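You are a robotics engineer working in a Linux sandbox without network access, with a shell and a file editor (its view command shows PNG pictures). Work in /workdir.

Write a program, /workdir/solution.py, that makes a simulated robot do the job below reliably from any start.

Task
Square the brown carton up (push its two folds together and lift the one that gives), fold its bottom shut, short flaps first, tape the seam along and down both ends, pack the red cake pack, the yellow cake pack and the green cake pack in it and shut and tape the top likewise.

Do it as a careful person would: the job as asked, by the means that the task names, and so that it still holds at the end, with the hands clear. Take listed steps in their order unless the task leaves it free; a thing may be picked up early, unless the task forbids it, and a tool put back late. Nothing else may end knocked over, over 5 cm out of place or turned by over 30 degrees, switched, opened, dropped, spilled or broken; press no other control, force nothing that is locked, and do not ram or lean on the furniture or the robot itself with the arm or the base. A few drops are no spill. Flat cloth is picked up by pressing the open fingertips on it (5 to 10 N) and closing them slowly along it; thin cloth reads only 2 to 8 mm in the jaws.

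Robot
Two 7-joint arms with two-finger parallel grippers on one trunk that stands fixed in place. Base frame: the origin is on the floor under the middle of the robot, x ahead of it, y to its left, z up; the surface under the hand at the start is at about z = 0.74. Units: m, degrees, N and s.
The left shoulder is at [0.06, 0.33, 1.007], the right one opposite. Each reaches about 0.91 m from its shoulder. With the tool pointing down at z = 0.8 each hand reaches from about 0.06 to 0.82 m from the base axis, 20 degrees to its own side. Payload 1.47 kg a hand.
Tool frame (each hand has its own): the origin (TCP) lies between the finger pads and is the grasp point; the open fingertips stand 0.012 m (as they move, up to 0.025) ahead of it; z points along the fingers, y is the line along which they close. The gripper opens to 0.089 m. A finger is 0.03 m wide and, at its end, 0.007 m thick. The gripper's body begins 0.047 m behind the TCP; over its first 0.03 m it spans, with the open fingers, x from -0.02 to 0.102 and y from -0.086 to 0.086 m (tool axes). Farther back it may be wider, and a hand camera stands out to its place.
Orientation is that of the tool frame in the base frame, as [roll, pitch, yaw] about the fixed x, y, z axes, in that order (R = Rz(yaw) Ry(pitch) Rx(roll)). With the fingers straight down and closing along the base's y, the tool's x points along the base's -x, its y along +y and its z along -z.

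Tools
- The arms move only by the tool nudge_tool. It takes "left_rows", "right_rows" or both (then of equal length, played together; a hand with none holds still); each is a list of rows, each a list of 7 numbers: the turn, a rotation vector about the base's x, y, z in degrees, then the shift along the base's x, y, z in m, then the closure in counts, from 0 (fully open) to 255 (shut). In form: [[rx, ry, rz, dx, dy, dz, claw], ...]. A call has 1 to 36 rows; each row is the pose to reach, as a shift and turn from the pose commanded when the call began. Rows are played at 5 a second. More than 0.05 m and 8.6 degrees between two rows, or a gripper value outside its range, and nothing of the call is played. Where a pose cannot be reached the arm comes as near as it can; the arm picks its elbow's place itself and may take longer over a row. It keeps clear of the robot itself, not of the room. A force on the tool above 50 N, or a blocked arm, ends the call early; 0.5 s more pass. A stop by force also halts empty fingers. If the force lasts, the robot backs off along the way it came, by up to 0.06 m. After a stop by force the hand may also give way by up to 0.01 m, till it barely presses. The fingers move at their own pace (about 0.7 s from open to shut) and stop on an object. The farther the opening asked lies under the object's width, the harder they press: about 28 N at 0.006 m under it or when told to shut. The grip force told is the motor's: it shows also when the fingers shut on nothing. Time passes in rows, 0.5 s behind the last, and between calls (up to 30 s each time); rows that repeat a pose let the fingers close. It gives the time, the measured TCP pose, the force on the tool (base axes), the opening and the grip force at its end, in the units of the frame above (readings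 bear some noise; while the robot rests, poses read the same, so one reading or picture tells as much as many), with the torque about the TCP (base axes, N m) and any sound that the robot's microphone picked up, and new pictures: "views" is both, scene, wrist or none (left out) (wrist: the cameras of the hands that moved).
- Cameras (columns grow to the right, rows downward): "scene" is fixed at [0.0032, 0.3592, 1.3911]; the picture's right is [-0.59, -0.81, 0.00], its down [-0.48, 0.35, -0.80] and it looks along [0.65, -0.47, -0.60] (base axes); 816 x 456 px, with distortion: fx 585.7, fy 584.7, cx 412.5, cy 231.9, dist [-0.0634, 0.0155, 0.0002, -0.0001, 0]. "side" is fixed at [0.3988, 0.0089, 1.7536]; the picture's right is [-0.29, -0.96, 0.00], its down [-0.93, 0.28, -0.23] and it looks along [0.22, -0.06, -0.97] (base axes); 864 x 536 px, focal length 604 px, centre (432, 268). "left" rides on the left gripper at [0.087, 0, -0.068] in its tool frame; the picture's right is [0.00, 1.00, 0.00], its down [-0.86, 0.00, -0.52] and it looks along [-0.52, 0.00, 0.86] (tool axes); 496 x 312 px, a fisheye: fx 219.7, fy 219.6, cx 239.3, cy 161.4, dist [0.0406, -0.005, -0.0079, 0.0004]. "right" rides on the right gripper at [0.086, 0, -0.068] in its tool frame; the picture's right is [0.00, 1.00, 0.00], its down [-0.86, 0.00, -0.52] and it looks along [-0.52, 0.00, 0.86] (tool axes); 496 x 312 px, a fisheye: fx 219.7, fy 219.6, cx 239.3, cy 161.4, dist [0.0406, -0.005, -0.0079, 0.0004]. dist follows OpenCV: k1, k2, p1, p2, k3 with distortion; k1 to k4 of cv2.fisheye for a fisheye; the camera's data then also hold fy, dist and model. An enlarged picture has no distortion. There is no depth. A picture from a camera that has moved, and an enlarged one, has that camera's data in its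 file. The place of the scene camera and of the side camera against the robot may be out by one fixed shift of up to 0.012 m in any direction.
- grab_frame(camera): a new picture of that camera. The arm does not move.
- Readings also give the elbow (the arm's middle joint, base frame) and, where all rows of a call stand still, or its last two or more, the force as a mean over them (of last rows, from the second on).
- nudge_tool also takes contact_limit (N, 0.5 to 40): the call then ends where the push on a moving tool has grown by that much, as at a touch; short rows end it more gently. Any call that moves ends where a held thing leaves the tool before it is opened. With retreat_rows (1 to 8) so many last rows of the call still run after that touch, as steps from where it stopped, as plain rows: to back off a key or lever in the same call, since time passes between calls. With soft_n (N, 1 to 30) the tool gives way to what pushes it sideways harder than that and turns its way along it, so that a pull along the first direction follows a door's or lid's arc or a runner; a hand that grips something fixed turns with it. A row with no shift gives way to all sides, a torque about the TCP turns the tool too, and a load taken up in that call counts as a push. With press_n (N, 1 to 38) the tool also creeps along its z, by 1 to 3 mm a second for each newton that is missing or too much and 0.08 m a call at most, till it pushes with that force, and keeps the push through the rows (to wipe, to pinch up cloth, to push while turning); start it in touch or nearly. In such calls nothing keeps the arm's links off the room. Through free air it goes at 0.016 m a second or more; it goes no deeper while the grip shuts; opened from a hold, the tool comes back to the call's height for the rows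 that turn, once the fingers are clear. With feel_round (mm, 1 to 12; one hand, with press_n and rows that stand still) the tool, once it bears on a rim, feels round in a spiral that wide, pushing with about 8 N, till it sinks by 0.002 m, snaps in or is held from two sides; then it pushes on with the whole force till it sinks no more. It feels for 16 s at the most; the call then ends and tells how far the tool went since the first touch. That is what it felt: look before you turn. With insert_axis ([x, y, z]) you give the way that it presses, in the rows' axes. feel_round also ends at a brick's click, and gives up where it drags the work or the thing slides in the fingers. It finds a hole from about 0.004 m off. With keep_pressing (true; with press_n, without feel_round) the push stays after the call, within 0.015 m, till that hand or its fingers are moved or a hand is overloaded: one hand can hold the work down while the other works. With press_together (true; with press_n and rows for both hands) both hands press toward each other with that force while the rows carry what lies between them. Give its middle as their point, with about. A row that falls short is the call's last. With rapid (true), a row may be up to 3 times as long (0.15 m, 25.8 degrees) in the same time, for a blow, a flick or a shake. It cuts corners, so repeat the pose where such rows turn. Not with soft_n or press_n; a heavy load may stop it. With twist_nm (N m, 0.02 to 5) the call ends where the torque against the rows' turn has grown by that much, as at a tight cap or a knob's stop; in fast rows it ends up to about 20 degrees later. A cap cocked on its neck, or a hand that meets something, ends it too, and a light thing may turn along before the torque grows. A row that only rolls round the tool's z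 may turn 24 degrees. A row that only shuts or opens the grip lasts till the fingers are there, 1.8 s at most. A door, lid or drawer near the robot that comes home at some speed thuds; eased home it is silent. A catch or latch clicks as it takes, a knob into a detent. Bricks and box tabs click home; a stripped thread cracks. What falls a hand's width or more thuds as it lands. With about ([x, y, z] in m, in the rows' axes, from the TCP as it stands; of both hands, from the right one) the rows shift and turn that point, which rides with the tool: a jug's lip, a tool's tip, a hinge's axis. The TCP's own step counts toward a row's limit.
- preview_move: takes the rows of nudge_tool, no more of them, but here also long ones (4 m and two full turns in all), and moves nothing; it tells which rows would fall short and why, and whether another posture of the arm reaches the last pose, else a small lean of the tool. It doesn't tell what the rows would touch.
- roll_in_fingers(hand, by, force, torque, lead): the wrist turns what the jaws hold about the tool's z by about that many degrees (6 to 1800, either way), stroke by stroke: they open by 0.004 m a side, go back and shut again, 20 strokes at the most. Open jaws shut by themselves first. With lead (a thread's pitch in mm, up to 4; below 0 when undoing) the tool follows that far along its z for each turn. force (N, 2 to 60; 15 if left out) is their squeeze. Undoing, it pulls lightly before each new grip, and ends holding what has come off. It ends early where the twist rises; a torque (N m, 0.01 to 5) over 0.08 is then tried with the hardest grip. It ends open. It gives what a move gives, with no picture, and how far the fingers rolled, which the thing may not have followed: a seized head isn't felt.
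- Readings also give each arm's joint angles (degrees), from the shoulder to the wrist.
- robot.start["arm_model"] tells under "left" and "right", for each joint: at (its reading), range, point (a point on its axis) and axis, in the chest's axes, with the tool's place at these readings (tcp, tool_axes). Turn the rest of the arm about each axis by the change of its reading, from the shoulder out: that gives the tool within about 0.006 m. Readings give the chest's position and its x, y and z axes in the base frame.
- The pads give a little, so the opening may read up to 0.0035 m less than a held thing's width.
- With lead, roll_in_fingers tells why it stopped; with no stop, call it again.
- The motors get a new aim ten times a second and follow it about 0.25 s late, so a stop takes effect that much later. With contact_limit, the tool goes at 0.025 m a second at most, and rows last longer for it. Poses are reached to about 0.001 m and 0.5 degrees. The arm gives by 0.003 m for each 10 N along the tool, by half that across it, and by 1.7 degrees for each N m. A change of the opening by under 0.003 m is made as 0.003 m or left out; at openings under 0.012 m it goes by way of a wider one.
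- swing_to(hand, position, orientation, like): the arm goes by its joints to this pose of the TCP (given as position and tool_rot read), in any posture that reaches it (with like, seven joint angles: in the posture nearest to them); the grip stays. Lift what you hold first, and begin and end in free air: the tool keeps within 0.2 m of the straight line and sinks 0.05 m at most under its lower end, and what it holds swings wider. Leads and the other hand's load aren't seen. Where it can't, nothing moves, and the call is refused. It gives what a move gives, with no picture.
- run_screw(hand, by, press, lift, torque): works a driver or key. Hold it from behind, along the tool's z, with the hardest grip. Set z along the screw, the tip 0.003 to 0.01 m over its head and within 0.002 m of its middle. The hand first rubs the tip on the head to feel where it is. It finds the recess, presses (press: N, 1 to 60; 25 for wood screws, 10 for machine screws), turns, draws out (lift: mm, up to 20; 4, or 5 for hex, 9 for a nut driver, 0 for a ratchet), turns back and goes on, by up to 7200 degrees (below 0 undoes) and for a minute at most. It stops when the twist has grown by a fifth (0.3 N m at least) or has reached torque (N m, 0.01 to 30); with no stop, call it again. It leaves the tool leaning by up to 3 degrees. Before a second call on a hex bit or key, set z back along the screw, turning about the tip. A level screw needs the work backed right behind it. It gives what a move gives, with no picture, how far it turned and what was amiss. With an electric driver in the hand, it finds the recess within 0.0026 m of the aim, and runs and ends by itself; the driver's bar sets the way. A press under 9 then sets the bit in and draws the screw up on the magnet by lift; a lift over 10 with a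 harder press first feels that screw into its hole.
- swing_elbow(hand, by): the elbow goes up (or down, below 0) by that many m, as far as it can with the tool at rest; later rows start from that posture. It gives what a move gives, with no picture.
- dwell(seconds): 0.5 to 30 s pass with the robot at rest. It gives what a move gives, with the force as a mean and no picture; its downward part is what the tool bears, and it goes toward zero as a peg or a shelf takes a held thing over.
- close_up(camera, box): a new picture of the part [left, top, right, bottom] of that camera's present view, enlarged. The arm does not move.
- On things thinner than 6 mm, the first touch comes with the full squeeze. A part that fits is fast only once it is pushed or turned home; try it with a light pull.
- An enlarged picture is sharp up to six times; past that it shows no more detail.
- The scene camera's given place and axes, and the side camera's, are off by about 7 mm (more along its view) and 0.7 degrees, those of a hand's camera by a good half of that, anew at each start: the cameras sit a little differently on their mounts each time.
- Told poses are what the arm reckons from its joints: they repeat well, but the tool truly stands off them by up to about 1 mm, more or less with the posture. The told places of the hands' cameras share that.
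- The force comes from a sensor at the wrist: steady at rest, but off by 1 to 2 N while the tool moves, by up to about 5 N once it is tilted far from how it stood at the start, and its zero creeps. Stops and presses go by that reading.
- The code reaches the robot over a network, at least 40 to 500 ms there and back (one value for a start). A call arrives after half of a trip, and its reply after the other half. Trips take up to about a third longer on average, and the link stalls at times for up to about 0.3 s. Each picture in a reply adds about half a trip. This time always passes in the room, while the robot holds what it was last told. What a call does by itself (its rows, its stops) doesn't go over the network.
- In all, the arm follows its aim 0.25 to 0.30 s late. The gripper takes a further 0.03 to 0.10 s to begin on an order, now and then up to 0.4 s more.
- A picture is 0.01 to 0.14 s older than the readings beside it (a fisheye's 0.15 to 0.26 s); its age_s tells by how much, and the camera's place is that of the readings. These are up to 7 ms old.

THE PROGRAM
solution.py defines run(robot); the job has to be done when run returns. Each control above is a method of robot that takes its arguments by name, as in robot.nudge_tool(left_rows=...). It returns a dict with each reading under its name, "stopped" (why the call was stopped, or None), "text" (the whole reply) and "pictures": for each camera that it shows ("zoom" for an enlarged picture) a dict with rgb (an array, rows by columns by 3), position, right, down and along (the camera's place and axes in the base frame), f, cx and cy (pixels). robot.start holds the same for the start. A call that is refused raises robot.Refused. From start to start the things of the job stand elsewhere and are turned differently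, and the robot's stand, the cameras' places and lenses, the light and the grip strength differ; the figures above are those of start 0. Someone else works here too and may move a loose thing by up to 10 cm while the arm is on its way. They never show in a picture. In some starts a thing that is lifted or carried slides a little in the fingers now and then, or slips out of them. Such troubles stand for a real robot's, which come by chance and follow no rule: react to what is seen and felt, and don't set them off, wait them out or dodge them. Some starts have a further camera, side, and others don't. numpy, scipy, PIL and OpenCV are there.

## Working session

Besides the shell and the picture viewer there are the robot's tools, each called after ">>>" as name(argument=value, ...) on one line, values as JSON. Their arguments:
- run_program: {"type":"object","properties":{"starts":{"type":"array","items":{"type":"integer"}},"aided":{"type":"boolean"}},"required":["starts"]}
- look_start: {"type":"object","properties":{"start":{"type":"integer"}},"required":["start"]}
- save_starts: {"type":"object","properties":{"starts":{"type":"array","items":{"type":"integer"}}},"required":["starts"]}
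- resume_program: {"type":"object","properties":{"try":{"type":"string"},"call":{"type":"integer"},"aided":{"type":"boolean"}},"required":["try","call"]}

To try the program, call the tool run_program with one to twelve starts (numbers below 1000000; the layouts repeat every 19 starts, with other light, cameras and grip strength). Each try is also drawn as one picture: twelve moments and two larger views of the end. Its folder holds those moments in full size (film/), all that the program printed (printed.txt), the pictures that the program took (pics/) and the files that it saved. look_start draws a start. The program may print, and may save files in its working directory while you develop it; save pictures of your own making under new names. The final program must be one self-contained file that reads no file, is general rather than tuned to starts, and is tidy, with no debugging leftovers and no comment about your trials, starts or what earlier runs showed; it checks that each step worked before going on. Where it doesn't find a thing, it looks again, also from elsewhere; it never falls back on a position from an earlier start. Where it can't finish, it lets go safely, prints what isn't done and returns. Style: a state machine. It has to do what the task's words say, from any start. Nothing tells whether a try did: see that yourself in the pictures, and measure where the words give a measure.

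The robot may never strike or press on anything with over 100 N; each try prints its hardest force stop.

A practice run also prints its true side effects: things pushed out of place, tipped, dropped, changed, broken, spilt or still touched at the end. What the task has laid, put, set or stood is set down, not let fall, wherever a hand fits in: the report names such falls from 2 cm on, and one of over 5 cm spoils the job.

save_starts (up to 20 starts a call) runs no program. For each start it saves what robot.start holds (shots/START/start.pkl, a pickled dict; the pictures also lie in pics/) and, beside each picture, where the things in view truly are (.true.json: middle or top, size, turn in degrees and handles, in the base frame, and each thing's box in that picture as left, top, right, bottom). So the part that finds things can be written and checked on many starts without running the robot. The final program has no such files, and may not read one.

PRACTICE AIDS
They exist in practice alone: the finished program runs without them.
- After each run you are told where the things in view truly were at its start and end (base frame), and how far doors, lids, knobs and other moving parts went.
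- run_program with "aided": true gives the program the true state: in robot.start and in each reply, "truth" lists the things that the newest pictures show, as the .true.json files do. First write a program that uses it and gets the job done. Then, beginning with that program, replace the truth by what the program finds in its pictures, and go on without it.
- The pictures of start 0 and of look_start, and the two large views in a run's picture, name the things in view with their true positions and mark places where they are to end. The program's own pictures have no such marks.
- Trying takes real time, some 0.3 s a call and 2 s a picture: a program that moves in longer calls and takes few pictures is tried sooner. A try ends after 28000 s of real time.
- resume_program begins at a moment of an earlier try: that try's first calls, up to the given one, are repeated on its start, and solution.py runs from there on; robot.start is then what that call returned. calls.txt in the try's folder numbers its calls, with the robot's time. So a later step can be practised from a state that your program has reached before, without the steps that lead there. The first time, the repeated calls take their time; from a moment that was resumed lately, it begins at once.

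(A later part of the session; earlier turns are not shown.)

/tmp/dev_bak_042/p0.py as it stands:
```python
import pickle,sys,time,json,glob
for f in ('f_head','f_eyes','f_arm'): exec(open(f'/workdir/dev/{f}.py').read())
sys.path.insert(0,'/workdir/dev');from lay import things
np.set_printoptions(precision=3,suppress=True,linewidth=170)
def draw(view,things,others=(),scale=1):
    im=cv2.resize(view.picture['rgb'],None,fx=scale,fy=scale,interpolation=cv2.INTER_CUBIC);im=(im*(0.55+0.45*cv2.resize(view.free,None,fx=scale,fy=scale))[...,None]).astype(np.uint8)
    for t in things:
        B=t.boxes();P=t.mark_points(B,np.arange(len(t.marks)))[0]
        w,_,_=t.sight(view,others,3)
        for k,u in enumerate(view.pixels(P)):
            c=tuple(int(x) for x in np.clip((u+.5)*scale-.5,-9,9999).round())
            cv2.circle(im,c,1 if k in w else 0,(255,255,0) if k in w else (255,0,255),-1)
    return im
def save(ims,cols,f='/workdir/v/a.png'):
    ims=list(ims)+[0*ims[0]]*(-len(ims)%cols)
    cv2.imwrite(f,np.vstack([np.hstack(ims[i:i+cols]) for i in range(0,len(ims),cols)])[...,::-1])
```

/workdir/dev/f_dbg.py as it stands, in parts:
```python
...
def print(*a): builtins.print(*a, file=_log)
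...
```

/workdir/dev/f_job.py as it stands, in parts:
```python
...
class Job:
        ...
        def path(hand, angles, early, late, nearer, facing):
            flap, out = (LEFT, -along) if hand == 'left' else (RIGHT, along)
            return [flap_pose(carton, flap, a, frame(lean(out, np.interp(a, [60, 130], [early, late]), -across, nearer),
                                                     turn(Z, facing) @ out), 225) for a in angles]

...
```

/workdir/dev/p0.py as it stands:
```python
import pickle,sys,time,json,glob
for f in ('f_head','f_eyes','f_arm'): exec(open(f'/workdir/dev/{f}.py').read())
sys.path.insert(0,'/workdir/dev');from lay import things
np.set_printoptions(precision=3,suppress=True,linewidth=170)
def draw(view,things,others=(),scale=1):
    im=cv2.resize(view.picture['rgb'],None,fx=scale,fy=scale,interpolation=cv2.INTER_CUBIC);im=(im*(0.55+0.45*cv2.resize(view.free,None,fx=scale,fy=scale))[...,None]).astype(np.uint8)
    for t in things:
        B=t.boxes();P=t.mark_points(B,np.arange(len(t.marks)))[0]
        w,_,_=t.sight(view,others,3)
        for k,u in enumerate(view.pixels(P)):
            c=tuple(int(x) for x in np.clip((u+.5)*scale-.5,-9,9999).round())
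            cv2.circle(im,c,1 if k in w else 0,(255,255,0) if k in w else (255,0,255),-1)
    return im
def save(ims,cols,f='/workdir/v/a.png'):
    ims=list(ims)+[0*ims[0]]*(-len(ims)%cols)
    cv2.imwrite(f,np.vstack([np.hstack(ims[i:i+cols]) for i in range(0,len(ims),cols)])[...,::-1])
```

```bash
cd /workdir && cat dev/f_dbg.py go.py dev/vw.py dev/drylib.py dev/g1.py ov.sh lg2.sh; ls; ls runs 2>/dev/null | tail
```

```text
# ======== practice shim
import sys, builtins, pickle, base64, zlib, time, traceback
np.set_printoptions(precision=3, suppress=True, linewidth=200)
_log = open('log.txt', 'w', buffering=1)
_dump = open('dump.pkl', 'wb')
def print(*a): builtins.print(*a, file=_log)
def plain(o):
    if isinstance(o, (Thing, Camera)): return ('@', type(o).__name__, {k: plain(v) for k, v in o.__dict__.items() if k not in ('marks', 'kinds')})
    if isinstance(o, Pose): return ('@', 'Pose', tuple(o))
    if type(o) is dict: return {k: plain(v) for k, v in o.items()}
    if type(o) is list: return [plain(v) for v in o]
    return o
def unplain(o):
    if type(o) is tuple and len(o) == 3 and isinstance(o[0], str) and o[0] == '@':
        if o[1] == 'Pose': return Pose(*o[2])
        c = globals()[o[1]]; x = c.__new__(c); d = unplain(o[2]); x.__dict__.update(d)
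        if isinstance(x, Pack): x.name, x.grip_width = x.colour + ' pack', x.size[1]
        if isinstance(x, Thing): Thing.__init__(x, *d['numbers']); x.__dict__.update(d)
        return x
    if type(o) is dict: return {k: unplain(v) for k, v in o.items()}
    if type(o) is list: return [unplain(v) for v in o]
    return o
def true_carton(T):
    T = {n.replace('brown carton ', ''): t for n, t in T.items() if 'carton' in n and 'leaf' not in n}
    ang = lambda n: np.radians(T[n]['now'])
    th = [ang(n) for n in ('left wall', 'right wall') if n in T] + [np.pi - ang(n) for n in ('back wall',) if n in T]
    if not th: return ''
    th = th[0]; d = .08 * np.array([np.cos(th), 0, np.sin(th)])
    M = {'brown carton': -d - .0015 * Z, 'back wall': d + .0015 * Z, 'left wall': -.1065 * X, 'right wall': .1065 * X}
    for w, c, n, hy in (('front', M['brown carton'], Z, .0457), ('back', M['back wall'], -Z, .0457), ('left', M['left wall'], np.cross(Y, d / .08), .0417), ('right', M['right wall'], -np.cross(Y, d / .08), .0417)):
        for e, s in (('bottom', -1), ('top', 1)):
            k = f'{w} {e} flap'
            if k in T: M[k] = c + s * hy * Y + .0407 * (s * Y * np.cos(ang(k)) + n * np.sin(ang(k)))
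    ks = [k for k in M if k in T]
    if len(ks) < 3: return ''
    A = np.array([M[k] for k in ks]); B = np.array([T[k]['centre'] for k in ks])
    R = Rotation.align_vectors(B - B.mean(0), A - A.mean(0))[0].as_matrix(); C = B.mean(0) - R @ A.mean(0)
    O = C - R @ (d * X)
    return 'C%s O%s yaw %.1f up %s tilt %.1f th %.1f ' % (C, O[:2], bearing(R[:, 0]), R[2].round(0), np.degrees(np.arccos(min(1, np.abs(R[2]).max()))), np.degrees(th)) + ' '.join(''.join(x[0] for x in n.split()[:2]) + '=%.0f' % T[n]['now'] for n in sorted(T) if 'flap' in n and abs(T[n]['now']) > .5)
class Spy:
    def __init__(s, robot, n): s.r, s.n, s.start, s.Refused, s.truth, s.t = robot, n, dict(robot.start), robot.Refused, {}, 0
    def __getattr__(s, name):
        def call(**k):
            try: r = getattr(s.r, name)(**k)
            except s.Refused as e:
                print(f'      refused {name} {k.get("hand")}: {str(e)[:150]}'); raise
            s.n += 1; s.t = r.get('time_s', s.t)
            s.truth.update({t['name']: t for t in r.get('truth') or []})
            extra = ' '.join(f'{a}={str(v)[:160]}' for a, v in r.items() if v and (a in ('stopped', 'heard') or 'short' in a))
            if name == 'nudge_tool' or extra:
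                print(f'      [{s.n}] {name[:5]} t={s.t:.0f}', *(f"{h[0].upper()}{np.array(r[h + '_position'])} F{np.round(r[h + '_force'], 1)} w{r[h + '_width']:.4f} g{r[h + '_finger_force']:.0f}" for h in HANDS if h + '_rows' in k or k.get('hand') == h), extra)
            if name == 'grab_frame': s.pic[k['camera']] = s.n
            return r
        return call
    pic = {}
class Halt(Exception): pass
def tell(t): return f'{getattr(t, "colour", type(t).__name__)}{t.numbers.round(4) if len(t.numbers) < 4 else t.numbers[:2].round(4)}{"" if len(t.numbers) < 4 else t.numbers[2:].round(1)} q{t.quality:.2f}/{t.seen}'
def snapshot(job):
    return plain({k: v for k, v in job.__dict__.items() if k != 'hands' and not callable(v)}), plain({k: getattr(job.hands, k) for k in ('aim', 'load')})
def run(robot):
    snap = pickle.loads(zlib.decompress(base64.b64decode(SNAP))) if 'SNAP' in globals() else None
    spy = Spy(robot, snap['n'] if snap else 0)
    if snap: spy.start.update(snap['model'])
    model = {k: spy.start[k] for k in ('arm_model', 'chest axes', 'chest position')}
    job = Job(spy); stops = dict(globals().get('STOP', {}))
    if snap:
        job.__dict__.update(unplain(snap['job'][0])); job.hands.__dict__.update(unplain(snap['job'][1]))
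        job.hands.table = job.table
        same = {t.name: t for t in (job.carton, job.gun, *job.packs)}
        if job.held: job.held.thing = same[job.held.thing.name]
        if job.slipped: job.slipped = same[job.slipped.name]
    def put(**k): pickle.dump(k, _dump); _dump.flush()
    def state(name):
        f = getattr(job, name)
        def g():
            print(f'== {name} call {spy.n} t={spy.t:.0f} cpu={time.process_time():.0f}')
            put(kind='state', state=name, n=spy.n, model=model, job=snapshot(job))
            if name in stops:
                stops[name] -= 1
                if stops[name] < 0: raise Halt
            return f()
        setattr(job, name, g)
    for name in STATES: state(name)
    views, sight, plan, pair, feel = job.views, job.sight, job.hands.plan, job.hands.pair, job.feel
    def v(*h):
        spy.truth = {}; V = views(*h)
        put(kind='views', n={x: spy.pic[x] for x in h}, balls=np.vstack([job.hands.balls(x) for x in HANDS]), job=snapshot(job), truth=spy.truth, pictures={x: {k: a for k, a in w.picture.items() if k != 'rgb'} for x, w in zip(h, V)})
        if spy.truth: print('   true', [spy.pic[x] for x in h], true_carton(spy.truth), *(f"{n.split()[0]}{t['centre']}{t['yaw']:.0f}" for n, t in spy.truth.items() if 'pack' in n or 'gun' in n))
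        return V
    def u(V, thing, *a, **k):
        r = sight(V, thing, *a, **k)
        if thing is job.carton or r.found() or sys._getframe(1).f_locals.get('other') is not thing: print('   fit', tell(r))
        return r
    def fl():
        feel(); print('   feel', job.held.numbers.round(4), f'q{job.held.quality:.2f}/{job.held.seen}')
    job.feel = fl
    def show(h, w):
        if len(w.poses) > 1: print('    plan', h, w.option, w.margins.round(1), w.postures[0].round(0))
    def p(h, *a, **k):
        w = plan(h, *a, **k); show(h, w); return w
    def pr(*a):
        c = pair(*a)
        for h in c: show(h, c[h])
        return c
    swing = job.hands.swing
    def sw(h, q, *a, **k):
        H = job.hands; q0 = H.joints(h); t0 = spy.t; B = H.arms[h].balls(np.linspace(q0, q, 30), H.aim[h].claw, H.load[h])
        gaps = (distance(B[..., :3], job.room()) - B[..., 3]).min(), ball_gap(B, H.balls(OTHER[h])).min()
        try: swing(h, q, *a, **k)
        finally:
            off = np.abs(H.joints(h) - q).max()
            if off > 3 or min(gaps) < .015 or 'SWINGS' in globals(): print(f'      [{spy.n}] swing {h} {q0.round(0)} -> {q.round(0)} {spy.t - t0:.1f}s gaps {gaps[0]:.3f} {gaps[1]:.3f}', f'GOT {H.joints(h).round(0)}' * int(off > 3))
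    job.hands.swing = sw
    job.views, job.sight, job.hands.plan, job.hands.pair = v, u, p, pr
    try: job.run(*([snap['state']] if snap else []))
    except Halt: pass
    except Exception: print(traceback.format_exc()[-1500:])
    print(f'== end call {spy.n} t={spy.t:.0f} cpu={time.process_time():.0f}', *map(tell, [*job.loose(), job.leaflet]), *(c.numbers for c in job.cameras.values()), dict(job.count))
    put(kind='state', state='end', n=spy.n, model=model, job=snapshot(job))
STATES = 'survey make_room bring_carton square true_up turn_over fold_short fold_long take_gun tape return_gun check_tape spread_flaps check_packs push_pack pack recover take_stock'.split()
#!/usr/bin/env python3
"""go.py [RUN:STATE[:k]] [-sSTATE[:skip]]  -> solution.py with the shim; prints the call to resume from"""
import sys,glob,pickle,zlib,base64,os,py_compile
def load(run):
    out=[]
    with open(glob.glob(f'/workdir/runs/{run}*')[0]+'/dump.pkl','rb') as f:
        while True:
            try: out.append(pickle.load(f))
            except EOFError: return out
if __name__=='__main__':
    s=''.join(open(f'/workdir/dev/f_{f}.py').read() for f in 'head eyes arm hands job dbg'.split());stop={}
    for a in sys.argv[1:]:
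        if a.startswith('-s'): n,*k=a[2:].split(':');stop[n]=int(k[0]) if k else 0
        elif a.startswith('-x'): s+=open(f'/workdir/dev/{a[2:]}.py').read()
        else:
            run,state,*k=a.split(':');d=[x for x in load(run) if x['kind']=='state' and x['state']==state][int(k[0]) if k else 0]
            if len(k)>1: d['state']=k[1]
            s+='SNAP=%r\n'%base64.b64encode(zlib.compress(pickle.dumps(d)));print('resume',os.path.basename(glob.glob(f'/workdir/runs/{run}*')[0]),'call',d['n'])
    open('/workdir/solution.py','w').write(s+f'STOP={stop}\n');py_compile.compile('/workdir/solution.py',doraise=True)
"""offline access to the views of a run: V(run) -> list of dicts with .views (View objects), job state"""
import pickle,sys,time,json,glob,os
for f in ('f_head','f_eyes','f_arm','f_hands','f_job'): exec(compile(open(f'/workdir/dev/{f}.py').read(),f,'exec'))
_d=open('/workdir/dev/f_dbg.py').read();exec(_d[_d.index('def plain'):_d.index('class Spy')]);exec(_d[_d.index('def tell'):_d.index('def snapshot')])
sys.path.insert(0,'/workdir');from go import load
np.set_printoptions(precision=3,suppress=True,linewidth=170)
_p=open('/workdir/dev/p0.py').read();exec(_p[_p.index('def draw'):])
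def shots(run):
    d=glob.glob(f'/workdir/runs/{run}*')[0];files=[f for f in sorted(glob.glob(d+'/pics/*.png'),key=lambda f:int(os.path.basename(f).split('_')[0])) if not os.path.basename(f).startswith('000')]
    out=[];state=None;files=files[-sum(len(x['pictures']) for x in load(run) if x['kind']=='views'):]
    for x in load(run):
        if x['kind']=='state': state=x['state'];continue
        x['state']=state;x['files']={h:files.pop(0) for h in x['pictures']};out.append(x)
    return out
def opened(x):
    J=unplain(x['job'][0]);V=[View({**p,'rgb':cv2.imread(x['files'][h])[...,::-1].copy()},J['cameras'][h],x['balls']) for h,p in x['pictures'].items()]
    return J,V
def at(run,n): return opened([x for x in shots(run) if n in x['n'].values()][0])
import pickle,sys,time,traceback
for f in ('f_head','f_eyes','f_arm','f_hands','f_job'): exec(compile(open(f'/workdir/dev/{f}.py').read(),f,'exec'))
exec(open('/workdir/dev/explain.py').read())
np.set_printoptions(precision=2,suppress=True,linewidth=170)
V='-v' in sys.argv;X_='-x' in sys.argv;UNTIL=([a[2:] for a in sys.argv if a.startswith('-u')]+['done'])[0]
class Fake:
    class Refused(Exception): pass
    def __init__(s,i):
        s.start=pickle.load(open(f'/workdir/shots/{i}/start.pkl','rb'));s.arms={h:Arm(s.start,h) for h in HANDS}
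        s.q={h:np.array(s.start[h+'_joint angles']) for h in HANDS};s.t=0;s.err=0
    def reply(s):
        r={'stopped':None}
        for h in HANDS:
            (p,),(R,),_,_=s.arms[h].forward(s.q[h])
            r.update({h+'_position':p,h+'_tool_rot':Rotation.from_matrix(R).as_euler('xyz',degrees=True),h+'_joint angles':s.q[h],h+'_force':[0,0,0],h+'_width':.05,h+'_finger_force':0})
        return r
    def dwell(s,seconds): s.t+=seconds;return s.reply()
    def swing_to(s,hand,position,like,orientation): s.t+=1.5+np.abs(s.q[hand]-like).max()/90;s.q[hand]=np.array(like);return s.reply()
    def nudge_tool(s,contact_limit=None,**k):
        for n,rows in k.items():
            h=n[:-5];(p,),(R,),_,_=s.arms[h].forward(s.q[h])
            if contact_limit: rows=rows[:max(1,len(rows)*11//20)]
            for r in rows[2::3]+rows[-1:]:
                (s.q[h],),(e,)=s.arms[h].solve(p+r[3:6],Rotation.from_rotvec(r[:3],degrees=True).as_matrix()@R,s.q[h],10);s.err=max(s.err,e)
        s.t+=len(rows)/5+.6;r=s.reply()
        if contact_limit: r['stopped']='row %d force as was asked'%len(rows)
        return r
def require(c,m):
    if not c and 'no clear way' in m: raise Trouble(m)
Hands.press=lambda s,h,d,f,z,give=0:0.004
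Job.views=lambda s,*h:[]
def sight(s,views,t,*a):
    t.quality,t.seen=1,99;return t
Job.sight=sight;Job.feel=lambda s:None;Job.gripping=lambda s:True;View.shows_tape=None
def check_tape(s):
    s.ends_taped=1+s.carton.other_end_shut;return 'done' if s.carton.other_end_shut else 'turn_over'
Job.check_tape=check_tape
_plans=Hands.plans;_plan=Hands.plan;_pair=Hands.pair;notes=[];last={}
def plans(s,hand,options,make,*a,**k):
    tag=f'{hand[0]}:{make.__qualname__.replace("Job.","").replace(".<locals>","")}';options=list(options);last[hand]=tag
    W=_plans(s,hand,options,make,*a,**k)
    if not W or W[0].margins.min()<.25:
        notes.append(tag+(' %s%.1f'%('cjre'[W[0].margins.argmin()],W[0].margins.min()) if W else ' NONE'))
        if X_: print('    ',tag);explain(s,hand,options,make,*a,**k,top=1 if W else 3)
    return W
def show(h,w):
    if V and 'watch' not in last[h]: print('    ',last[h],w.option,w.margins,w.postures[0].round(0))
def plan(s,hand,*a,**k):
    w=_plan(s,hand,*a,**k);show(hand,w);return w
def pair(a,b):
    c=_pair(a,b);g=ball_gap(np.vstack(c['left'].balls),np.vstack(c['right'].balls)).min()
    for h in c: show(h,c[h])
    m=min(g/.03,*(w.margins.min() for w in c.values()))
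    if V: print('     gap %.3f'%g)
    if m<.25: notes.append('pair %s %.1f'%(last['left'],m))
    return c
Hands.plans=plans;Hands.plan=plan;Hands.pair=staticmethod(pair)
_swing=Hands.swing
L=pickle.load(open('/workdir/v/layouts.pkl','rb'))
def setup(i):
    r=Fake(i);j=Job(r);W,table=L[i];j.table=table.reshape(-1,2).astype(float);notes.clear();j.hands.table=j.table
    for t,v in zip([j.carton,*j.packs,j.gun,j.leaflet],W.values()): t.numbers=v.copy()
    return r,j
def swing(s,h,q,*a):
    q0=s.joints(h);d=np.abs(q-q0).max()
    if '-s' in sys.argv: print('        swing',h,q0.round(0),q.round(0),'%.0f'%d)
    s.robot.swung=getattr(s.robot,'swung',0)+d;_swing(s,h,q,*a)
Hands.swing=swing
exec(open('/workdir/dev/drylib.py').read())
def stats(H,Q,room):
    A=H.arms['right'];q=np.vstack([np.linspace(a,b,30) for a,b in zip(Q,Q[1:])]);B=A.balls(q,255,H.load['right']);c=B[:,-7-len(H.load['right']):-7,:3].mean(1)
    return 'n%d len %3.0f h %.2f/%.2f in %.2f gap %.3f'%(len(Q)-1,np.abs(np.diff(Q,axis=0)).max(1).sum(),c[:,2].mean()-TABLE,c[:,2].max()-TABLE,inside(c,H.table).min(),(distance(B[...,:3],room)-B[...,3]).min())
def rec(s,h,q,*a): Q.append(q);_swing(s,h,q,*a)
Hands.swing=rec
for i in range(19):
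  r,j=setup(i);H=j.hands;A=H.arms['right'];Q=[];j.park('left')
  for up in (False,):
    j.carton=Carton(True,up,*j.work_spot(),90,(87,87,50,50));held=Held(j.gun,'right',[-0.075,-0.0175,0.03],48);H.load['right']=()
    w=_plans(H,'right',[(88,)],lambda rake:[Seam(j.carton,held,rake).pose(Seam(j.carton,held,rake).up[0],-.05,.02),*Seam(j.carton,held,rake).route()[1:]],j.room(j.carton),seeds=80)[0]
    P=_plans(H,'right',[()],lambda:[held.hand_for(*j.gun.pose(),60,z) for z in (.1,.055,0)],j.room(j.gun),like=w.postures[0],seeds=80)
    j.held=held;H.load['right']=held.balls()
    p=H.handiest('right',P,w.postures[0],j.room())
    _swing(H,'right',p.postures[0]);Q=[p.postures[0]];H.travel('right',w,j.room());s1=stats(H,Q,j.room())
    _swing(H,'right',w.postures[-1]);j.carton.numbers[4:]=90
    P=_plans(H,'right',[()],lambda:[held.hand_for(*j.gun.pose(),255,z) for z in (.1,.06)],j.room(),seeds=80)
    b=H.handiest('right',P,H.joints('right'),j.room());Q=[H.joints('right')];H.travel('right',b,j.room())
    print(i,j.gun.numbers,p.postures[0].round(0),p.margins.min().round(1),'|',s1,'|',stats(H,Q,j.room()))
    j.held=None
#!/bin/bash
# ov.sh RUN : overview of states and troubles for each start
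for d in /workdir/runs/$1*; do echo "--- $(basename $d)"; python3 - $d/log.txt <<'P'
import sys,re
out=''
for l in open(sys.argv[1]):
    m=re.match(r'== (\w+) call (\d+) t=(\d+) cpu=(\d+)',l)
    if m: out+=(f' {m[1]}@{m[2]}' if m[1]!='end' else f' END t={m[3]} cpu={m[4]}')
    elif l.startswith('taped'):
        if '0' in l: out+=' '+l.strip().replace(' ','')
    elif not l.startswith(' '): out+='\n  !! '+l.strip()[:200]+'\n'
for a,b in (('survey','sv'),('make_room','mr'),('bring_carton','bc'),('square','sq'),('true_up','tu'),('turn_over','to'),('fold_short','fs'),('fold_long','fl'),('take_gun','tg'),('return_gun','rg'),('check_tape','ct'),('spread_flaps','sf'),('check_packs','cp'),('push_pack','pp'),('take_stock','ts')): out=out.replace(' '+a+'@',' '+b)
print(out.replace('@',''))
P
done
#!/bin/bash
# lg2.sh RUN [from-regex] : very compact log (no fits of other things, truth only when changed)
./lg.sh "$@" | python3 -c "
import sys,re
last=''
for l in sys.stdin:
    l=l.rstrip()
    if l.startswith(' true'):
        k=re.sub(r'^ true \[[^]]*\]','',l);k=re.sub(r' (blue|bb=90|fb=90|lb=90|rb=90)\S*( -?[\d.]+,? ?-?[\d.]+\]\S*)?','',k).replace('0.','.').replace(', ',' ')
        if k!=last: print(' T'+k)
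        last=k
    elif 'swing' in l and not re.search(r'gaps (0.00|0.01|-)|gaps \S+ (0.00|0.01|-)',l): pass
    else: print(l.replace('0.','.') if l.startswith(' [') or l.startswith(' fit') else l)
"
__pycache__
cam.py
dev
ed.py
go.py
last.sh
lg.sh
lg2.sh
mk.sh
mont.py
ov.sh
pics
runs
shots
solution.py
start0
v
044_start0
045_start0
046_start0
047_start0
048_start1
048_start2
048_start3
048_start4
048_start5
048_start6
```

```bash
cd /workdir && ./ov.sh 048; grep -h -B1 -A1 "left the tool\|thud" runs/048_start*/log.txt | cut -c1-230 | head -50; ls runs/048_start4 runs/048_start4/film; cat runs/048_start4/printed.txt | head
```

```text
--- 048_start1
 sv0 mr30 bc30 bc48 sq48 tu79 tu99 to105 fs126 fl150 tg187 tape211 rg276 ct294 to307 to337 sf357 sf380 sf399 cp407 pack412 cp442 pp449 cp463 pack473 cp499 pp506 cp522 pack532 pack550 cp577 fs584 fl604
  !! fold_long: the carton has moved
 recover622 ts623 ts651 fl662 tg691 tape715 rg785 ct800
  !! The carton is packed, and taped at both ends.
 END t=1275 cpu=142
--- 048_start2
 sv0 mr30 bc30 bc51 sq51 tu78 tu99 to105 fs126 fl148 tg181 tape207 rg276
  !! return_gun: stopped (right hand): the held thing left the tool; the commanded pose is now the measured one
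 recover285
  !! recover: stopped in row 7 (right hand): the held thing left the tool; the commanded pose is now the measured one
 recover306 ts332 ct341 to346 to376 sf397 sf419 cp426 pack432 cp462 pp469 cp482 pack494 cp520 pp527 cp541 pack550 cp579 fs586 fl604 tg641 tape663
  !! tape: the right arm cannot swing there
 recover680 ts692 ts723 tg734 tape754 rg815 ct832
  !! The carton is packed, and taped at both ends.
 END t=1365 cpu=148
--- 048_start3
 sv0 mr30 bc30 sq30 tu57 tu81 to87 fs103 fl123 tg155 tape181 rg239 ct254 to264 to295 sf316 sf339 sf357 cp367 pack372 pack399 cp426 pp432 cp444 pack452 cp482 pp488 cp507 pack517 cp548 fs555 fl573 tg610 tape638 rg705 ct718
  !! The carton is packed, and taped at both ends.
 END t=1410 cpu=123
--- 048_start4
 sv0 mr30 bc30 bc49 sq49 tu80 tu100 to106 fs127 fl149 tg186 tape212
  !! tape: stopped (right hand): the held thing left the tool; the commanded pose is now the measured one
 recover220
  !! recover: the tape gun is not to be seen
 recover235
  !! recover: the tape gun is not to be seen
 recover245
  !! recover: the tape gun is not to be seen
 recover255
  !! recover: the tape gun is not to be seen

  !! Not done: shutting and taping its bottom, packing the red pack, packing the yellow pack, packing the green pack, shutting and taping its top, seeing to what has slipped
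 END t=446 cpu=81
--- 048_start5
 sv0 mr31 bc31 bc48 sq48 tu76 to87 fs105 fl128 tg162 tape189
  !! tape: stopped (right hand): the held thing left the tool; the commanded pose is now the measured one
 recover195
  !! recover: the tape gun is not to be seen
 recover210
  !! recover: the tape gun is not to be seen
 recover221
  !! recover: the tape gun is not to be seen
 recover232
  !! recover: the tape gun is not to be seen

  !! Not done: shutting and taping its bottom, packing the red pack, packing the yellow pack, packing the green pack, shutting and taping its top, seeing to what has slipped
 END t=475 cpu=77
--- 048_start6
 sv0 mr30 bc30 bc49 sq49 tu78 tu100 to106 fs124 fl145 tg181 tape204 rg267 ct284 to297 to330 sf353 sf374 cp382 pack387 cp412 pp419 cp433 pack441 cp464 pp471 cp486 pack497
  !! pack: the green pack is not where it was
 recover509 ts510 sf517 cp521 pack526 cp562 fs569 fl587 tg620 tape643 rg705 ct721
  !! The carton is packed, and taped at both ends.
 END t=1183 cpu=129
      [247] nudge t=392 R[ 0.489 -0.134  1.141] F[0.  0.7 3.8] w0.0220 g28 heard=rip, rip
      [248] nudge t=393 L[ 0.455 -0.035  0.956] F[-0.7 -0.9 -0.4] w0.0553 g0 stopped=stopped in row 4 (left hand): the held thing left the tool; the commanded pose is now the measured one
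      [249] nudge t=394 L[ 0.454 -0.026  0.976] F[-0.5 -0.8 -0.6] w0.0553 g0 
--
      [753] nudge t=1196 R[ 0.49  -0.131  1.062] F[0.  0.4 4.3] w0.0220 g28 heard=rip
      [754] nudge t=1197 L[ 0.463 -0.03   0.877] F[-0.6 -1.2 -0.1] w0.0556 g0 stopped=stopped in row 3 (left hand): the held thing left the tool; the commanded pose is now the measured one
      [755] nudge t=1198 L[ 0.46  -0.022  0.899] F[-1.  -1.1 -0.2] w0.0556 g0 
--
      [783] nudge t=1238 R[0.408 0.122 1.016] F[-0.4  2.2 -3.3] w0.0223 g28 
      [784] nudge t=1240 L[ 0.544 -0.037  0.89 ] F[ 0.  -1.4  0.6] w0.0101 g0 stopped=stopped in row 4 (left hand): the held thing left the tool; the commanded pose is now the measured one
      [785] nudge t=1240 L[ 0.547 -0.036  0.901] F[-0.4 -1.2  0.2] w0.0101 g0 
--
      [123] nudge t=196 L[0.436 0.009 0.875] F[-3.2 10.2  1.7] w0.0595 g2 R[ 0.509 -0.248  0.872] F[ 0.5 -7.5  0.9] w0.0605 g3 
      [124] nudge t=197 L[0.43  0.02  0.874] F[ 0.3  1.  -0.7] w0.0589 g0 R[ 0.511 -0.259  0.871] F[-3.1  2.5 -1.9] w0.0592 g0 stopped=stopped in row 3 (right hand): the held thing left the tool; the commanded pose is now the meas
      [125] nudge t=198 L[0.429 0.02  0.874] F[ 0.5  0.5 -0.8] w0.0589 g0 R[ 0.511 -0.259  0.871] F[-3.1  2.5 -2. ] w0.0592 g0 
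--
      [244] nudge t=391 R[ 0.457 -0.128  1.141] F[ 2.7 -3.1  5.2] w0.0220 g28 heard=rip, rip
      [245] nudge t=393 L[ 0.429 -0.043  0.956] F[ 0.2  0.3 -0.4] w0.0555 g0 stopped=stopped in row 4 (left hand): the held thing left the tool; the commanded pose is now the measured one
      [246] nudge t=394 L[ 0.426 -0.035  0.976] F[ 0.1  0.1 -0.8] w0.0555 g0 
--
    plan right () [1.5 1.5 1.5 1.5] [  68.  -42.  -90.  147. -131.   31.   99.]
      [285] swing t=456 R[ 0.557 -0.475  0.922] F[ 3.8 -3.7  2. ] w0.0000 g23 stopped=stopped (right hand): the held thing left the tool; the commanded pose is now the measured one heard=thud
      [285] swing right [  92.   22.  -15.   79.  -53.   92. -136.] -> [  68.  -42.  -90.  147. -131.   31.   99.] 11.1s gaps 0.057 0.093 GOT [  69.  -38.  -85.  142. -126.   36.   82.]
return_gun: stopped (right hand): the held thing left the tool; the commanded pose is now the measured one
== recover call 285 t=456 cpu=46
--
   feel [-0.001  0.001  1.056] q0.69/83
      [306] nudge t=489 R[ 0.524 -0.456  0.807] F[ 2.7 -1.9  2. ] w0.0000 g22 stopped=stopped in row 7 (right hand): the held thing left the tool; the commanded pose is now the measured one
recover: stopped in row 7 (right hand): the held thing left the tool; the commanded pose is now the measured one
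== recover call 306 t=489 cpu=50
--
      [634] nudge t=1040 R[ 0.532 -0.077  0.895] F[-5.  -1.8  4.8] w0.0164 g16 
      [635] nudge t=1042 R[ 0.502 -0.085  0.917] F[ 0.   0.1 -0.7] w0.0099 g1 stopped=stopped in row 5 (right hand): the held thing left the tool; the commanded pose is now the measured one
      [636] nudge t=1046 R[ 0.425 -0.106  0.862] F[-0.7  1.2  3.9] w0.0109 g0 
--
      [789] nudge t=1286 R[ 0.461 -0.125  1.065] F[ 2.1 -3.8  5.2] w0.0220 g28 heard=rip, rip
      [790] nudge t=1288 L[ 0.43  -0.024  0.878] F[ 0.3  0.1 -0.9] w0.0552 g0 stopped=stopped in row 4 (left hand): the held thing left the tool; the commanded pose is now the measured one
      [791] nudge t=1289 L[ 0.428 -0.017  0.899] F[ 0.7 -0.1 -1. ] w0.0552 g0 
--
      [211] nudge t=416 R[ 0.48  -0.163  1.141] F[ 0.6 -0.6  3.1] w0.0220 g28 
      [212] nudge t=418 L[ 0.432 -0.042  0.956] F[-0.1  0.2 -0.4] w0.0556 g0 stopped=stopped in row 3 (left hand): the held thing left the tool; the commanded pose is now the measured one
      [213] nudge t=420 L[ 0.429 -0.033  0.979] F[ 0.1  0.4 -0.7] w0.0556 g0 
--
      [276] nudge t=534 L[ 0.411 -0.017  0.873] F[-4.6  7.6  1.1] w0.0572 g2 R[ 0.517 -0.261  0.882] F[ 3.9 -7.1  1.2] w0.0605 g2 
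      [277] nudge t=538 L[0.439 0.006 0.929] F[-0.5  1.5 -1.1] w0.0576 g0 R[ 0.499 -0.253  0.93 ] F[ 0.3 -0.7 -0.3] w0.0592 g0 stopped=stopped in row 13 (left hand): the held thing left the tool; the commanded pose is now the meas
      [278] nudge t=541 L[0.462 0.016 0.846] F[-3.2 12.4  1.5] w0.0583 g3 R[ 0.483 -0.248  0.839] F[  1.7 -10.1   1.5] w0.0605 g2 
      [279] nudge t=542 L[0.462 0.016 0.841] F[-2.2 11.8  5.9] w0.0592 g5 R[ 0.484 -0.248  0.833] F[  2.1 -10.5   5.2] w0.0616 g4 
      [280] nudge t=544 L[0.46  0.027 0.837] F[-0.1  0.3 -0.5] w0.0576 g0 R[ 0.481 -0.258  0.831] F[-0.3  0.3  0.2] w0.0592 g0 stopped=stopped in row 3 (right hand): the held thing left the tool; the commanded pose is now the meas
      [281] nudge t=545 L[0.46  0.029 0.837] F[-0.5  0.5 -0.3] w0.0576 g0 R[ 0.481 -0.26   0.831] F[0.  0.2 0.4] w0.0592 g0 
--
runs/048_start4:
calls.txt
dump.pkl
film
film.png
log.txt
pics
printed.txt
solution.py

runs/048_start4/film:
00_0s.png
01_24s.png
02_46s.png
03_74s.png
04_98s.png
05_126s.png
06_151s.png
07_190s.png
08_244s.png
09_309s.png
10_363s.png
11_447s.png
```

```bash
cd /workdir && sed -n '/== take_gun/,$p' runs/048_start4/log.txt | cut -c1-220 | head -70; cat dev/p0.py | sed -n '/def draw/,$p'
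```

```text
== take_gun call 186 t=311 cpu=37
      [189] nudge t=316 R[ 0.543 -0.262  1.128] F[ 0.   0.1 -0.4] w0.0883 g0 
      [192] nudge t=321 L[ 0.427 -0.061  1.128] F[-0.4  0.2  0.3] w0.0883 g0 
   true [194, 195] C[ 0.536 -0.127  0.866] O[ 0.536 -0.126] yaw -72.2 up [-0. -1. -0.] tilt 0.0 th 88.8 bb=53 bt=2 fb=53 ft=2 lb=88 rb=88 red[0.478, 0.113, 0.759]86 yellow[0.572, 0.182, 0.759]-105 green[0.756, 0.142, 0.7
   fit yellow[   0.572    0.18  -105.39 ] q0.82/44
   fit green[   0.753    0.141 -118.664] q0.82/83
   fit Gun[ 0.755 -0.495 18.662] q0.77/98
   fit Carton[ 0.536 -0.13 ][-72.   90.9  87.   87.   51.2  51.6] q0.83/339
      [197] swing right [ 72.  12. -84.  89.  32.  94.  79.] -> [ 101.  -16. -131.   97.    6.   63.  116.] 6.2s gaps 0.156 0.155 GOT [  97.  -17. -126.   97.    4.   63.  117.]
   true [199] C[ 0.536 -0.127  0.866] O[ 0.536 -0.126] yaw -72.2 up [-0. -1. -0.] tilt 0.1 th 88.8 bb=53 bt=2 fb=53 ft=2 lb=88 rb=88 red[0.478, 0.113, 0.759]86 yellow[0.572, 0.182, 0.759]-105 green[0.756, 0.142, 0.759]-1
   fit Carton[ 0.527 -0.141][-58.4  92.8  87.   87.   43.9  55.6] q0.61/110
   fit Gun[ 0.756 -0.494 19.378] q0.83/116
    plan right () [1.  1.5 1.5 1.5] [ -18.   30.   -6.  105.   81.   33. -109.]
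      [206] nudge t=343 R[ 0.691 -0.535  0.87 ] F[ 0.3  0.1 -0.4] w0.0683 g0 
   true [208] C[ 0.536 -0.127  0.866] O[ 0.536 -0.126] yaw -72.2 up [-0. -1. -0.] tilt 0.0 th 88.8 bb=53 fb=53 ft=2 lb=88 rb=88 red[0.478, 0.113, 0.759]86 yellow[0.572, 0.182, 0.759]-105 green[0.756, 0.142, 0.759]-121 bl
   fit Gun[ 0.758 -0.495 19.455] q0.61/128
      [209] nudge t=346 R[ 0.691 -0.535  0.826] F[ 0.2 -0.1 -0.5] w0.0683 g0 
      [210] nudge t=349 R[ 0.691 -0.535  0.77 ] F[ 0.2  0.  -0.2] w0.0683 g0 
      [211] nudge t=351 R[ 0.691 -0.535  0.77 ] F[ 0.8 -0.1 -0.3] w0.0221 g27 
      [212] nudge t=353 R[ 0.691 -0.535  0.87 ] F[ 0.2 -0.1 -4.8] w0.0221 g27 
== tape call 212 t=353 cpu=44
   true [214] C[ 0.536 -0.127  0.866] O[ 0.536 -0.126] yaw -72.2 up [-0. -1. -0.] tilt 0.0 th 88.8 bb=53 fb=53 ft=2 lb=88 rb=88 red[0.478, 0.113, 0.759]86 yellow[0.572, 0.182, 0.759]-105 green[0.756, 0.142, 0.759]-121 bl
   feel [-0.004  0.001  0.707] q0.55/89
    plan left (0.06, -40, 50, 180) [0.3 1.5 1.5 1.5] [-26.  59.  74.  82.  -7.  63. -79.]
    plan left (0.075, 35, -1) [1.  1.1 1.5 1.5] [-44.  20.  85. 115.   0.  33. -36.]
      [220] swing t=364 R[ 0.69  -0.503  1.157] F[-0.8  3.3  6.3] w0.0000 g22 stopped=stopped (right hand): the held thing left the tool; the commanded pose is now the measured one heard=thud
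      [220] swing right [  13.   14.  -36.   99.   13.   28. -102.] -> [  90.  -63.  -62.  111.  -56.   61. -163.] 1.2s gaps 0.047 0.195 GOT [  23.    7.  -41.   98.   10.   33. -110.]
tape: stopped (right hand): the held thing left the tool; the commanded pose is now the measured one
== recover call 220 t=364 cpu=45
      [225] swing right [  23.    7.  -41.   98.   10.   33. -110.] -> [ 14.  28. -67.  90.  47.  79.  90.] 8.3s gaps 0.232 0.302 GOT [ 12.  27. -64.  90.  44.  78.  92.]
      [226] nudge t=374 R[ 0.561 -0.633  1.03 ] F[ 0.2  0.  -0.6] w0.0883 g0 
   true [228] C[ 0.536 -0.127  0.866] O[ 0.536 -0.126] yaw -72.2 up [-0. -1. -0.] tilt 0.0 th 88.8 bb=53 bt=2 fb=53 ft=2 lb=88 rb=88 red[0.478, 0.113, 0.759]86 yellow[0.572, 0.182, 0.759]-105 green[0.756, 0.142, 0.759]-1
   fit Carton[ 0.537 -0.13 ][-73.9  88.9  87.   87.   55.1  54.8] q0.76/110
   true [231] C[ 0.536 -0.127  0.866] O[ 0.536 -0.126] yaw -72.2 up [-0. -1. -0.] tilt 0.0 th 88.8 bb=53 bt=2 fb=53 ft=2 lb=88 rb=88 red[0.478, 0.113, 0.759]86 yellow[0.572, 0.182, 0.759]-105 green[0.756, 0.142, 0.759]-1
   fit Carton[ 0.531 -0.137][-70.1  92.2  87.   87.   51.2  51.7] q0.80/83
   fit green[   0.75     0.134 -117.453] q0.71/26
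      [233] swing right [ 33.  37. -91.  83.  46.  91. 122.] -> [ 113.  -40. -137.   41.   -6.  103.  101.] 7.2s gaps 0.292 0.254 GOT [ 112.  -41. -133.   40.  -10.  103.  102.]
   true [235] C[ 0.536 -0.127  0.866] O[ 0.536 -0.126] yaw -72.2 up [-0. -1. -0.] tilt 0.0 th 88.8 bb=53 bt=2 fb=53 ft=2 lb=88 rb=88 red[0.478, 0.113, 0.759]86 yellow[0.572, 0.182, 0.759]-105 green[0.756, 0.142, 0.759]-1
   fit Carton[ 0.522 -0.163][-46.5  94.5  87.   87.   60.3  54.4] q0.52/112
recover: the tape gun is not to be seen
== recover call 235 t=389 cpu=54
   true [238] C[ 0.536 -0.127  0.866] O[ 0.536 -0.126] yaw -72.2 up [-0. -1. -0.] tilt 0.0 th 88.8 bb=53 bt=2 fb=53 ft=2 lb=88 rb=88 red[0.478, 0.113, 0.759]86 yellow[0.572, 0.182, 0.759]-105 green[0.756, 0.142, 0.759]-1
   fit Carton[ 0.532 -0.135][-70.5  91.5  87.   87.   47.1  53.8] q0.72/106
      [239] swing right [ 114.  -30. -130.   75.  -15.   78.  132.] -> [ 103.    8. -140.  111.   21.   62.  131.] 5.6s gaps 0.258 0.370 GOT [  96.    9. -134.  111.   23.   62.  129.]
   true [241] C[ 0.536 -0.127  0.866] O[ 0.536 -0.126] yaw -72.2 up [-0. -1. -0.] tilt 0.0 th 88.8 bb=53 bt=2 fb=53 ft=2 lb=88 rb=88 red[0.478, 0.113, 0.759]86 yellow[0.572, 0.182, 0.759]-105 green[0.756, 0.142, 0.759]-1
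   fit Carton[ 0.538 -0.128][-73.6  88.5  87.   87.   51.2  55.6] q0.95/72
      [243] swing right [  96.    9. -134.  111.   23.   62.  129.] -> [ 113.  -40. -137.   41.   -6.  103.  101.] 6.3s gaps 0.292 0.367 GOT [ 112.  -41. -133.   41.   -9.  103.  102.]
   true [245] C[ 0.536 -0.127  0.866] O[ 0.536 -0.126] yaw -72.2 up [-0. -1. -0.] tilt 0.0 th 88.8 bb=53 bt=2 fb=53 ft=2 lb=88 rb=88 red[0.478, 0.113, 0.759]86 yellow[0.572, 0.182, 0.759]-105 green[0.756, 0.142, 0.759]-1
   fit Carton[ 0.521 -0.162][-48.4  94.4  87.   87.   60.1  55.2] q0.55/112
recover: the tape gun is not to be seen
== recover call 245 t=409 cpu=63
      [246] swing right [ 112.  -41. -133.   41.   -9.  103.  102.] -> [ 116.  -29. -133.   75.  -14.   78.  131.] 4.6s gaps 0.257 0.390 GOT [ 114.  -31. -129.   75.  -16.   78.  132.]
   true [248] C[ 0.536 -0.127  0.866] O[ 0.536 -0.126] yaw -72.2 up [-0. -1. -0.] tilt 0.0 th 88.8 bb=53 bt=2 fb=53 ft=2 lb=88 rb=88 red[0.478, 0.113, 0.759]86 yellow[0.572, 0.182, 0.759]-105 green[0.756, 0.142, 0.759]-1
   fit Carton[ 0.533 -0.135][-70.6  91.3  87.   87.   48.7  55. ] q0.72/114
      [249] swing right [ 114.  -31. -129.   75.  -16.   78.  132.] -> [ 103.    8. -140.  111.   21.   62.  131.] 4.7s gaps 0.257 0.370 GOT [  95.    9. -133.  111.   23.   62.  129.]
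   true [251] C[ 0.536 -0.127  0.866] O[ 0.536 -0.126] yaw -72.2 up [-0. -1. -0.] tilt 0.0 th 88.8 bb=53 bt=2 fb=53 ft=2 lb=88 rb=88 red[0.478, 0.113, 0.759]86 yellow[0.572, 0.182, 0.759]-105 green[0.756, 0.142, 0.759]-1
   fit Carton[ 0.537 -0.128][-73.1  88.6  87.   87.   51.2  55.7] q0.95/71
      [253] swing right [  95.    9. -133.  110.   22.   62.  130.] -> [ 113.  -40. -137.   41.   -6.  103.  101.] 6.3s gaps 0.292 0.367 GOT [ 113.  -41. -134.   40.  -10.  104.  102.]
   true [255] C[ 0.536 -0.127  0.866] O[ 0.536 -0.126] yaw -72.2 up [-0. -1. -0.] tilt 0.0 th 88.8 bb=53 bt=2 fb=53 ft=2 lb=88 rb=88 red[0.478, 0.113, 0.759]86 yellow[0.572, 0.182, 0.759]-105 green[0.756, 0.142, 0.759]-1
   fit Carton[ 0.523 -0.16 ][-46.8  94.7  87.   87.   59.2  54.9] q0.52/114
recover: the tape gun is not to be seen
== recover call 255 t=428 cpu=72
      [256] swing right [ 113.  -41. -134.   40.  -10.  104.  102.] -> [ 116.  -29. -133.   75.  -14.   78.  131.] 4.6s gaps 0.257 0.391 GOT [ 114.  -30. -129.   75.  -16.   78.  132.]
   true [258] C[ 0.536 -0.127  0.866] O[ 0.536 -0.126] yaw -72.2 up [-0. -1. -0.] tilt 0.0 th 88.8 bb=53 bt=2 fb=53 ft=2 lb=88 rb=88 red[0.478, 0.113, 0.759]86 yellow[0.572, 0.182, 0.759]-105 green[0.756, 0.142, 0.759]-1
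   fit Carton[ 0.532 -0.135][-70.8  91.2  87.   87.   49.1  54.6] q0.74/110
      [259] swing right [ 114.  -30. -129.   75.  -15.   78.  132.] -> [ 103.    8. -140.  111.   21.   62.  131.] 4.7s gaps 0.257 0.370 GOT [  95.   10. -133.  111.   23.   62.  129.]
   true [261] C[ 0.536 -0.127  0.866] O[ 0.536 -0.126] yaw -72.2 up [-0. -1. -0.] tilt 0.0 th 88.8 bb=53 bt=2 fb=53 ft=2 lb=88 rb=88 red[0.478, 0.113, 0.759]86 yellow[0.572, 0.182, 0.759]-105 green[0.756, 0.142, 0.759]-1
   fit Carton[ 0.537 -0.128][-73.1  88.7  87.   87.   51.2  56.2] q0.92/71
      [263] swing right [  95.   10. -133.  111.   23.   62.  129.] -> [ 113.  -40. -137.   41.   -6.  103.  101.] 6.3s gaps 0.292 0.367 GOT [ 112.  -41. -134.   40.   -9.  103.  102.]
   true [265] C[ 0.536 -0.127  0.866] O[ 0.536 -0.126] yaw -72.2 up [-0. -1. -0.] tilt 0.0 th 88.8 bb=53 bt=2 fb=53 ft=2 lb=88 rb=88 red[0.478, 0.113, 0.759]86 yellow[0.572, 0.182, 0.759]-105 green[0.756, 0.142, 0.759]-1
def draw(view,things,others=(),scale=1):
    im=cv2.resize(view.picture['rgb'],None,fx=scale,fy=scale,interpolation=cv2.INTER_CUBIC);im=(im*(0.55+0.45*cv2.resize(view.free,None,fx=scale,fy=scale))[...,None]).astype(np.uint8)
    for t in things:
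        B=t.boxes();P=t.mark_points(B,np.arange(len(t.marks)))[0]
        w,_,_=t.sight(view,others,3)
        for k,u in enumerate(view.pixels(P)):
            c=tuple(int(x) for x in np.clip((u+.5)*scale-.5,-9,9999).round())
            cv2.circle(im,c,1 if k in w else 0,(255,255,0) if k in w else (255,0,255),-1)
    return im
def save(ims,cols,f='/workdir/v/a.png'):
    ims=list(ims)+[0*ims[0]]*(-len(ims)%cols)
    cv2.imwrite(f,np.vstack([np.hstack(ims[i:i+cols]) for i in range(0,len(ims),cols)])[...,::-1])
```

```bash
cd /workdir && ls runs/048_start4/pics | tail -12; ls runs/048_start5/pics | tail -14; python3 - <<'E'
import cv2,glob,numpy as np,os
def f(r): return sorted(glob.glob(f'runs/{r}/pics/*.png'),key=lambda f:int(os.path.basename(f).split('_')[0]))
a=f('048_start4')[-12:-9];b=f('048_start5')[-12:-9]
ims=[cv2.imread(x) for x in a+b];print(a,b)
cv2.imwrite('v/a.png',np.vstack([np.hstack(ims[:3]),np.hstack(ims[3:])]))
E
```

```text
287_right.json
287_right.png
290_right.json
290_right.png
295_right.json
295_right.png
298_right.json
298_right.png
301_right.json
301_right.png
305_right.json
305_right.png
261_right.json
261_right.png
265_right.json
265_right.png
269_right.json
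269_right.png
273_right.json
273_right.png
277_right.json
277_right.png
281_right.json
281_right.png
285_right.json
285_right.png
['runs/048_start4/pics/265_right.png', 'runs/048_start4/pics/268_right.png', 'runs/048_start4/pics/273_right.png'] ['runs/048_start5/pics/241_right.png', 'runs/048_start5/pics/245_right.png', 'runs/048_start5/pics/249_right.png']
```

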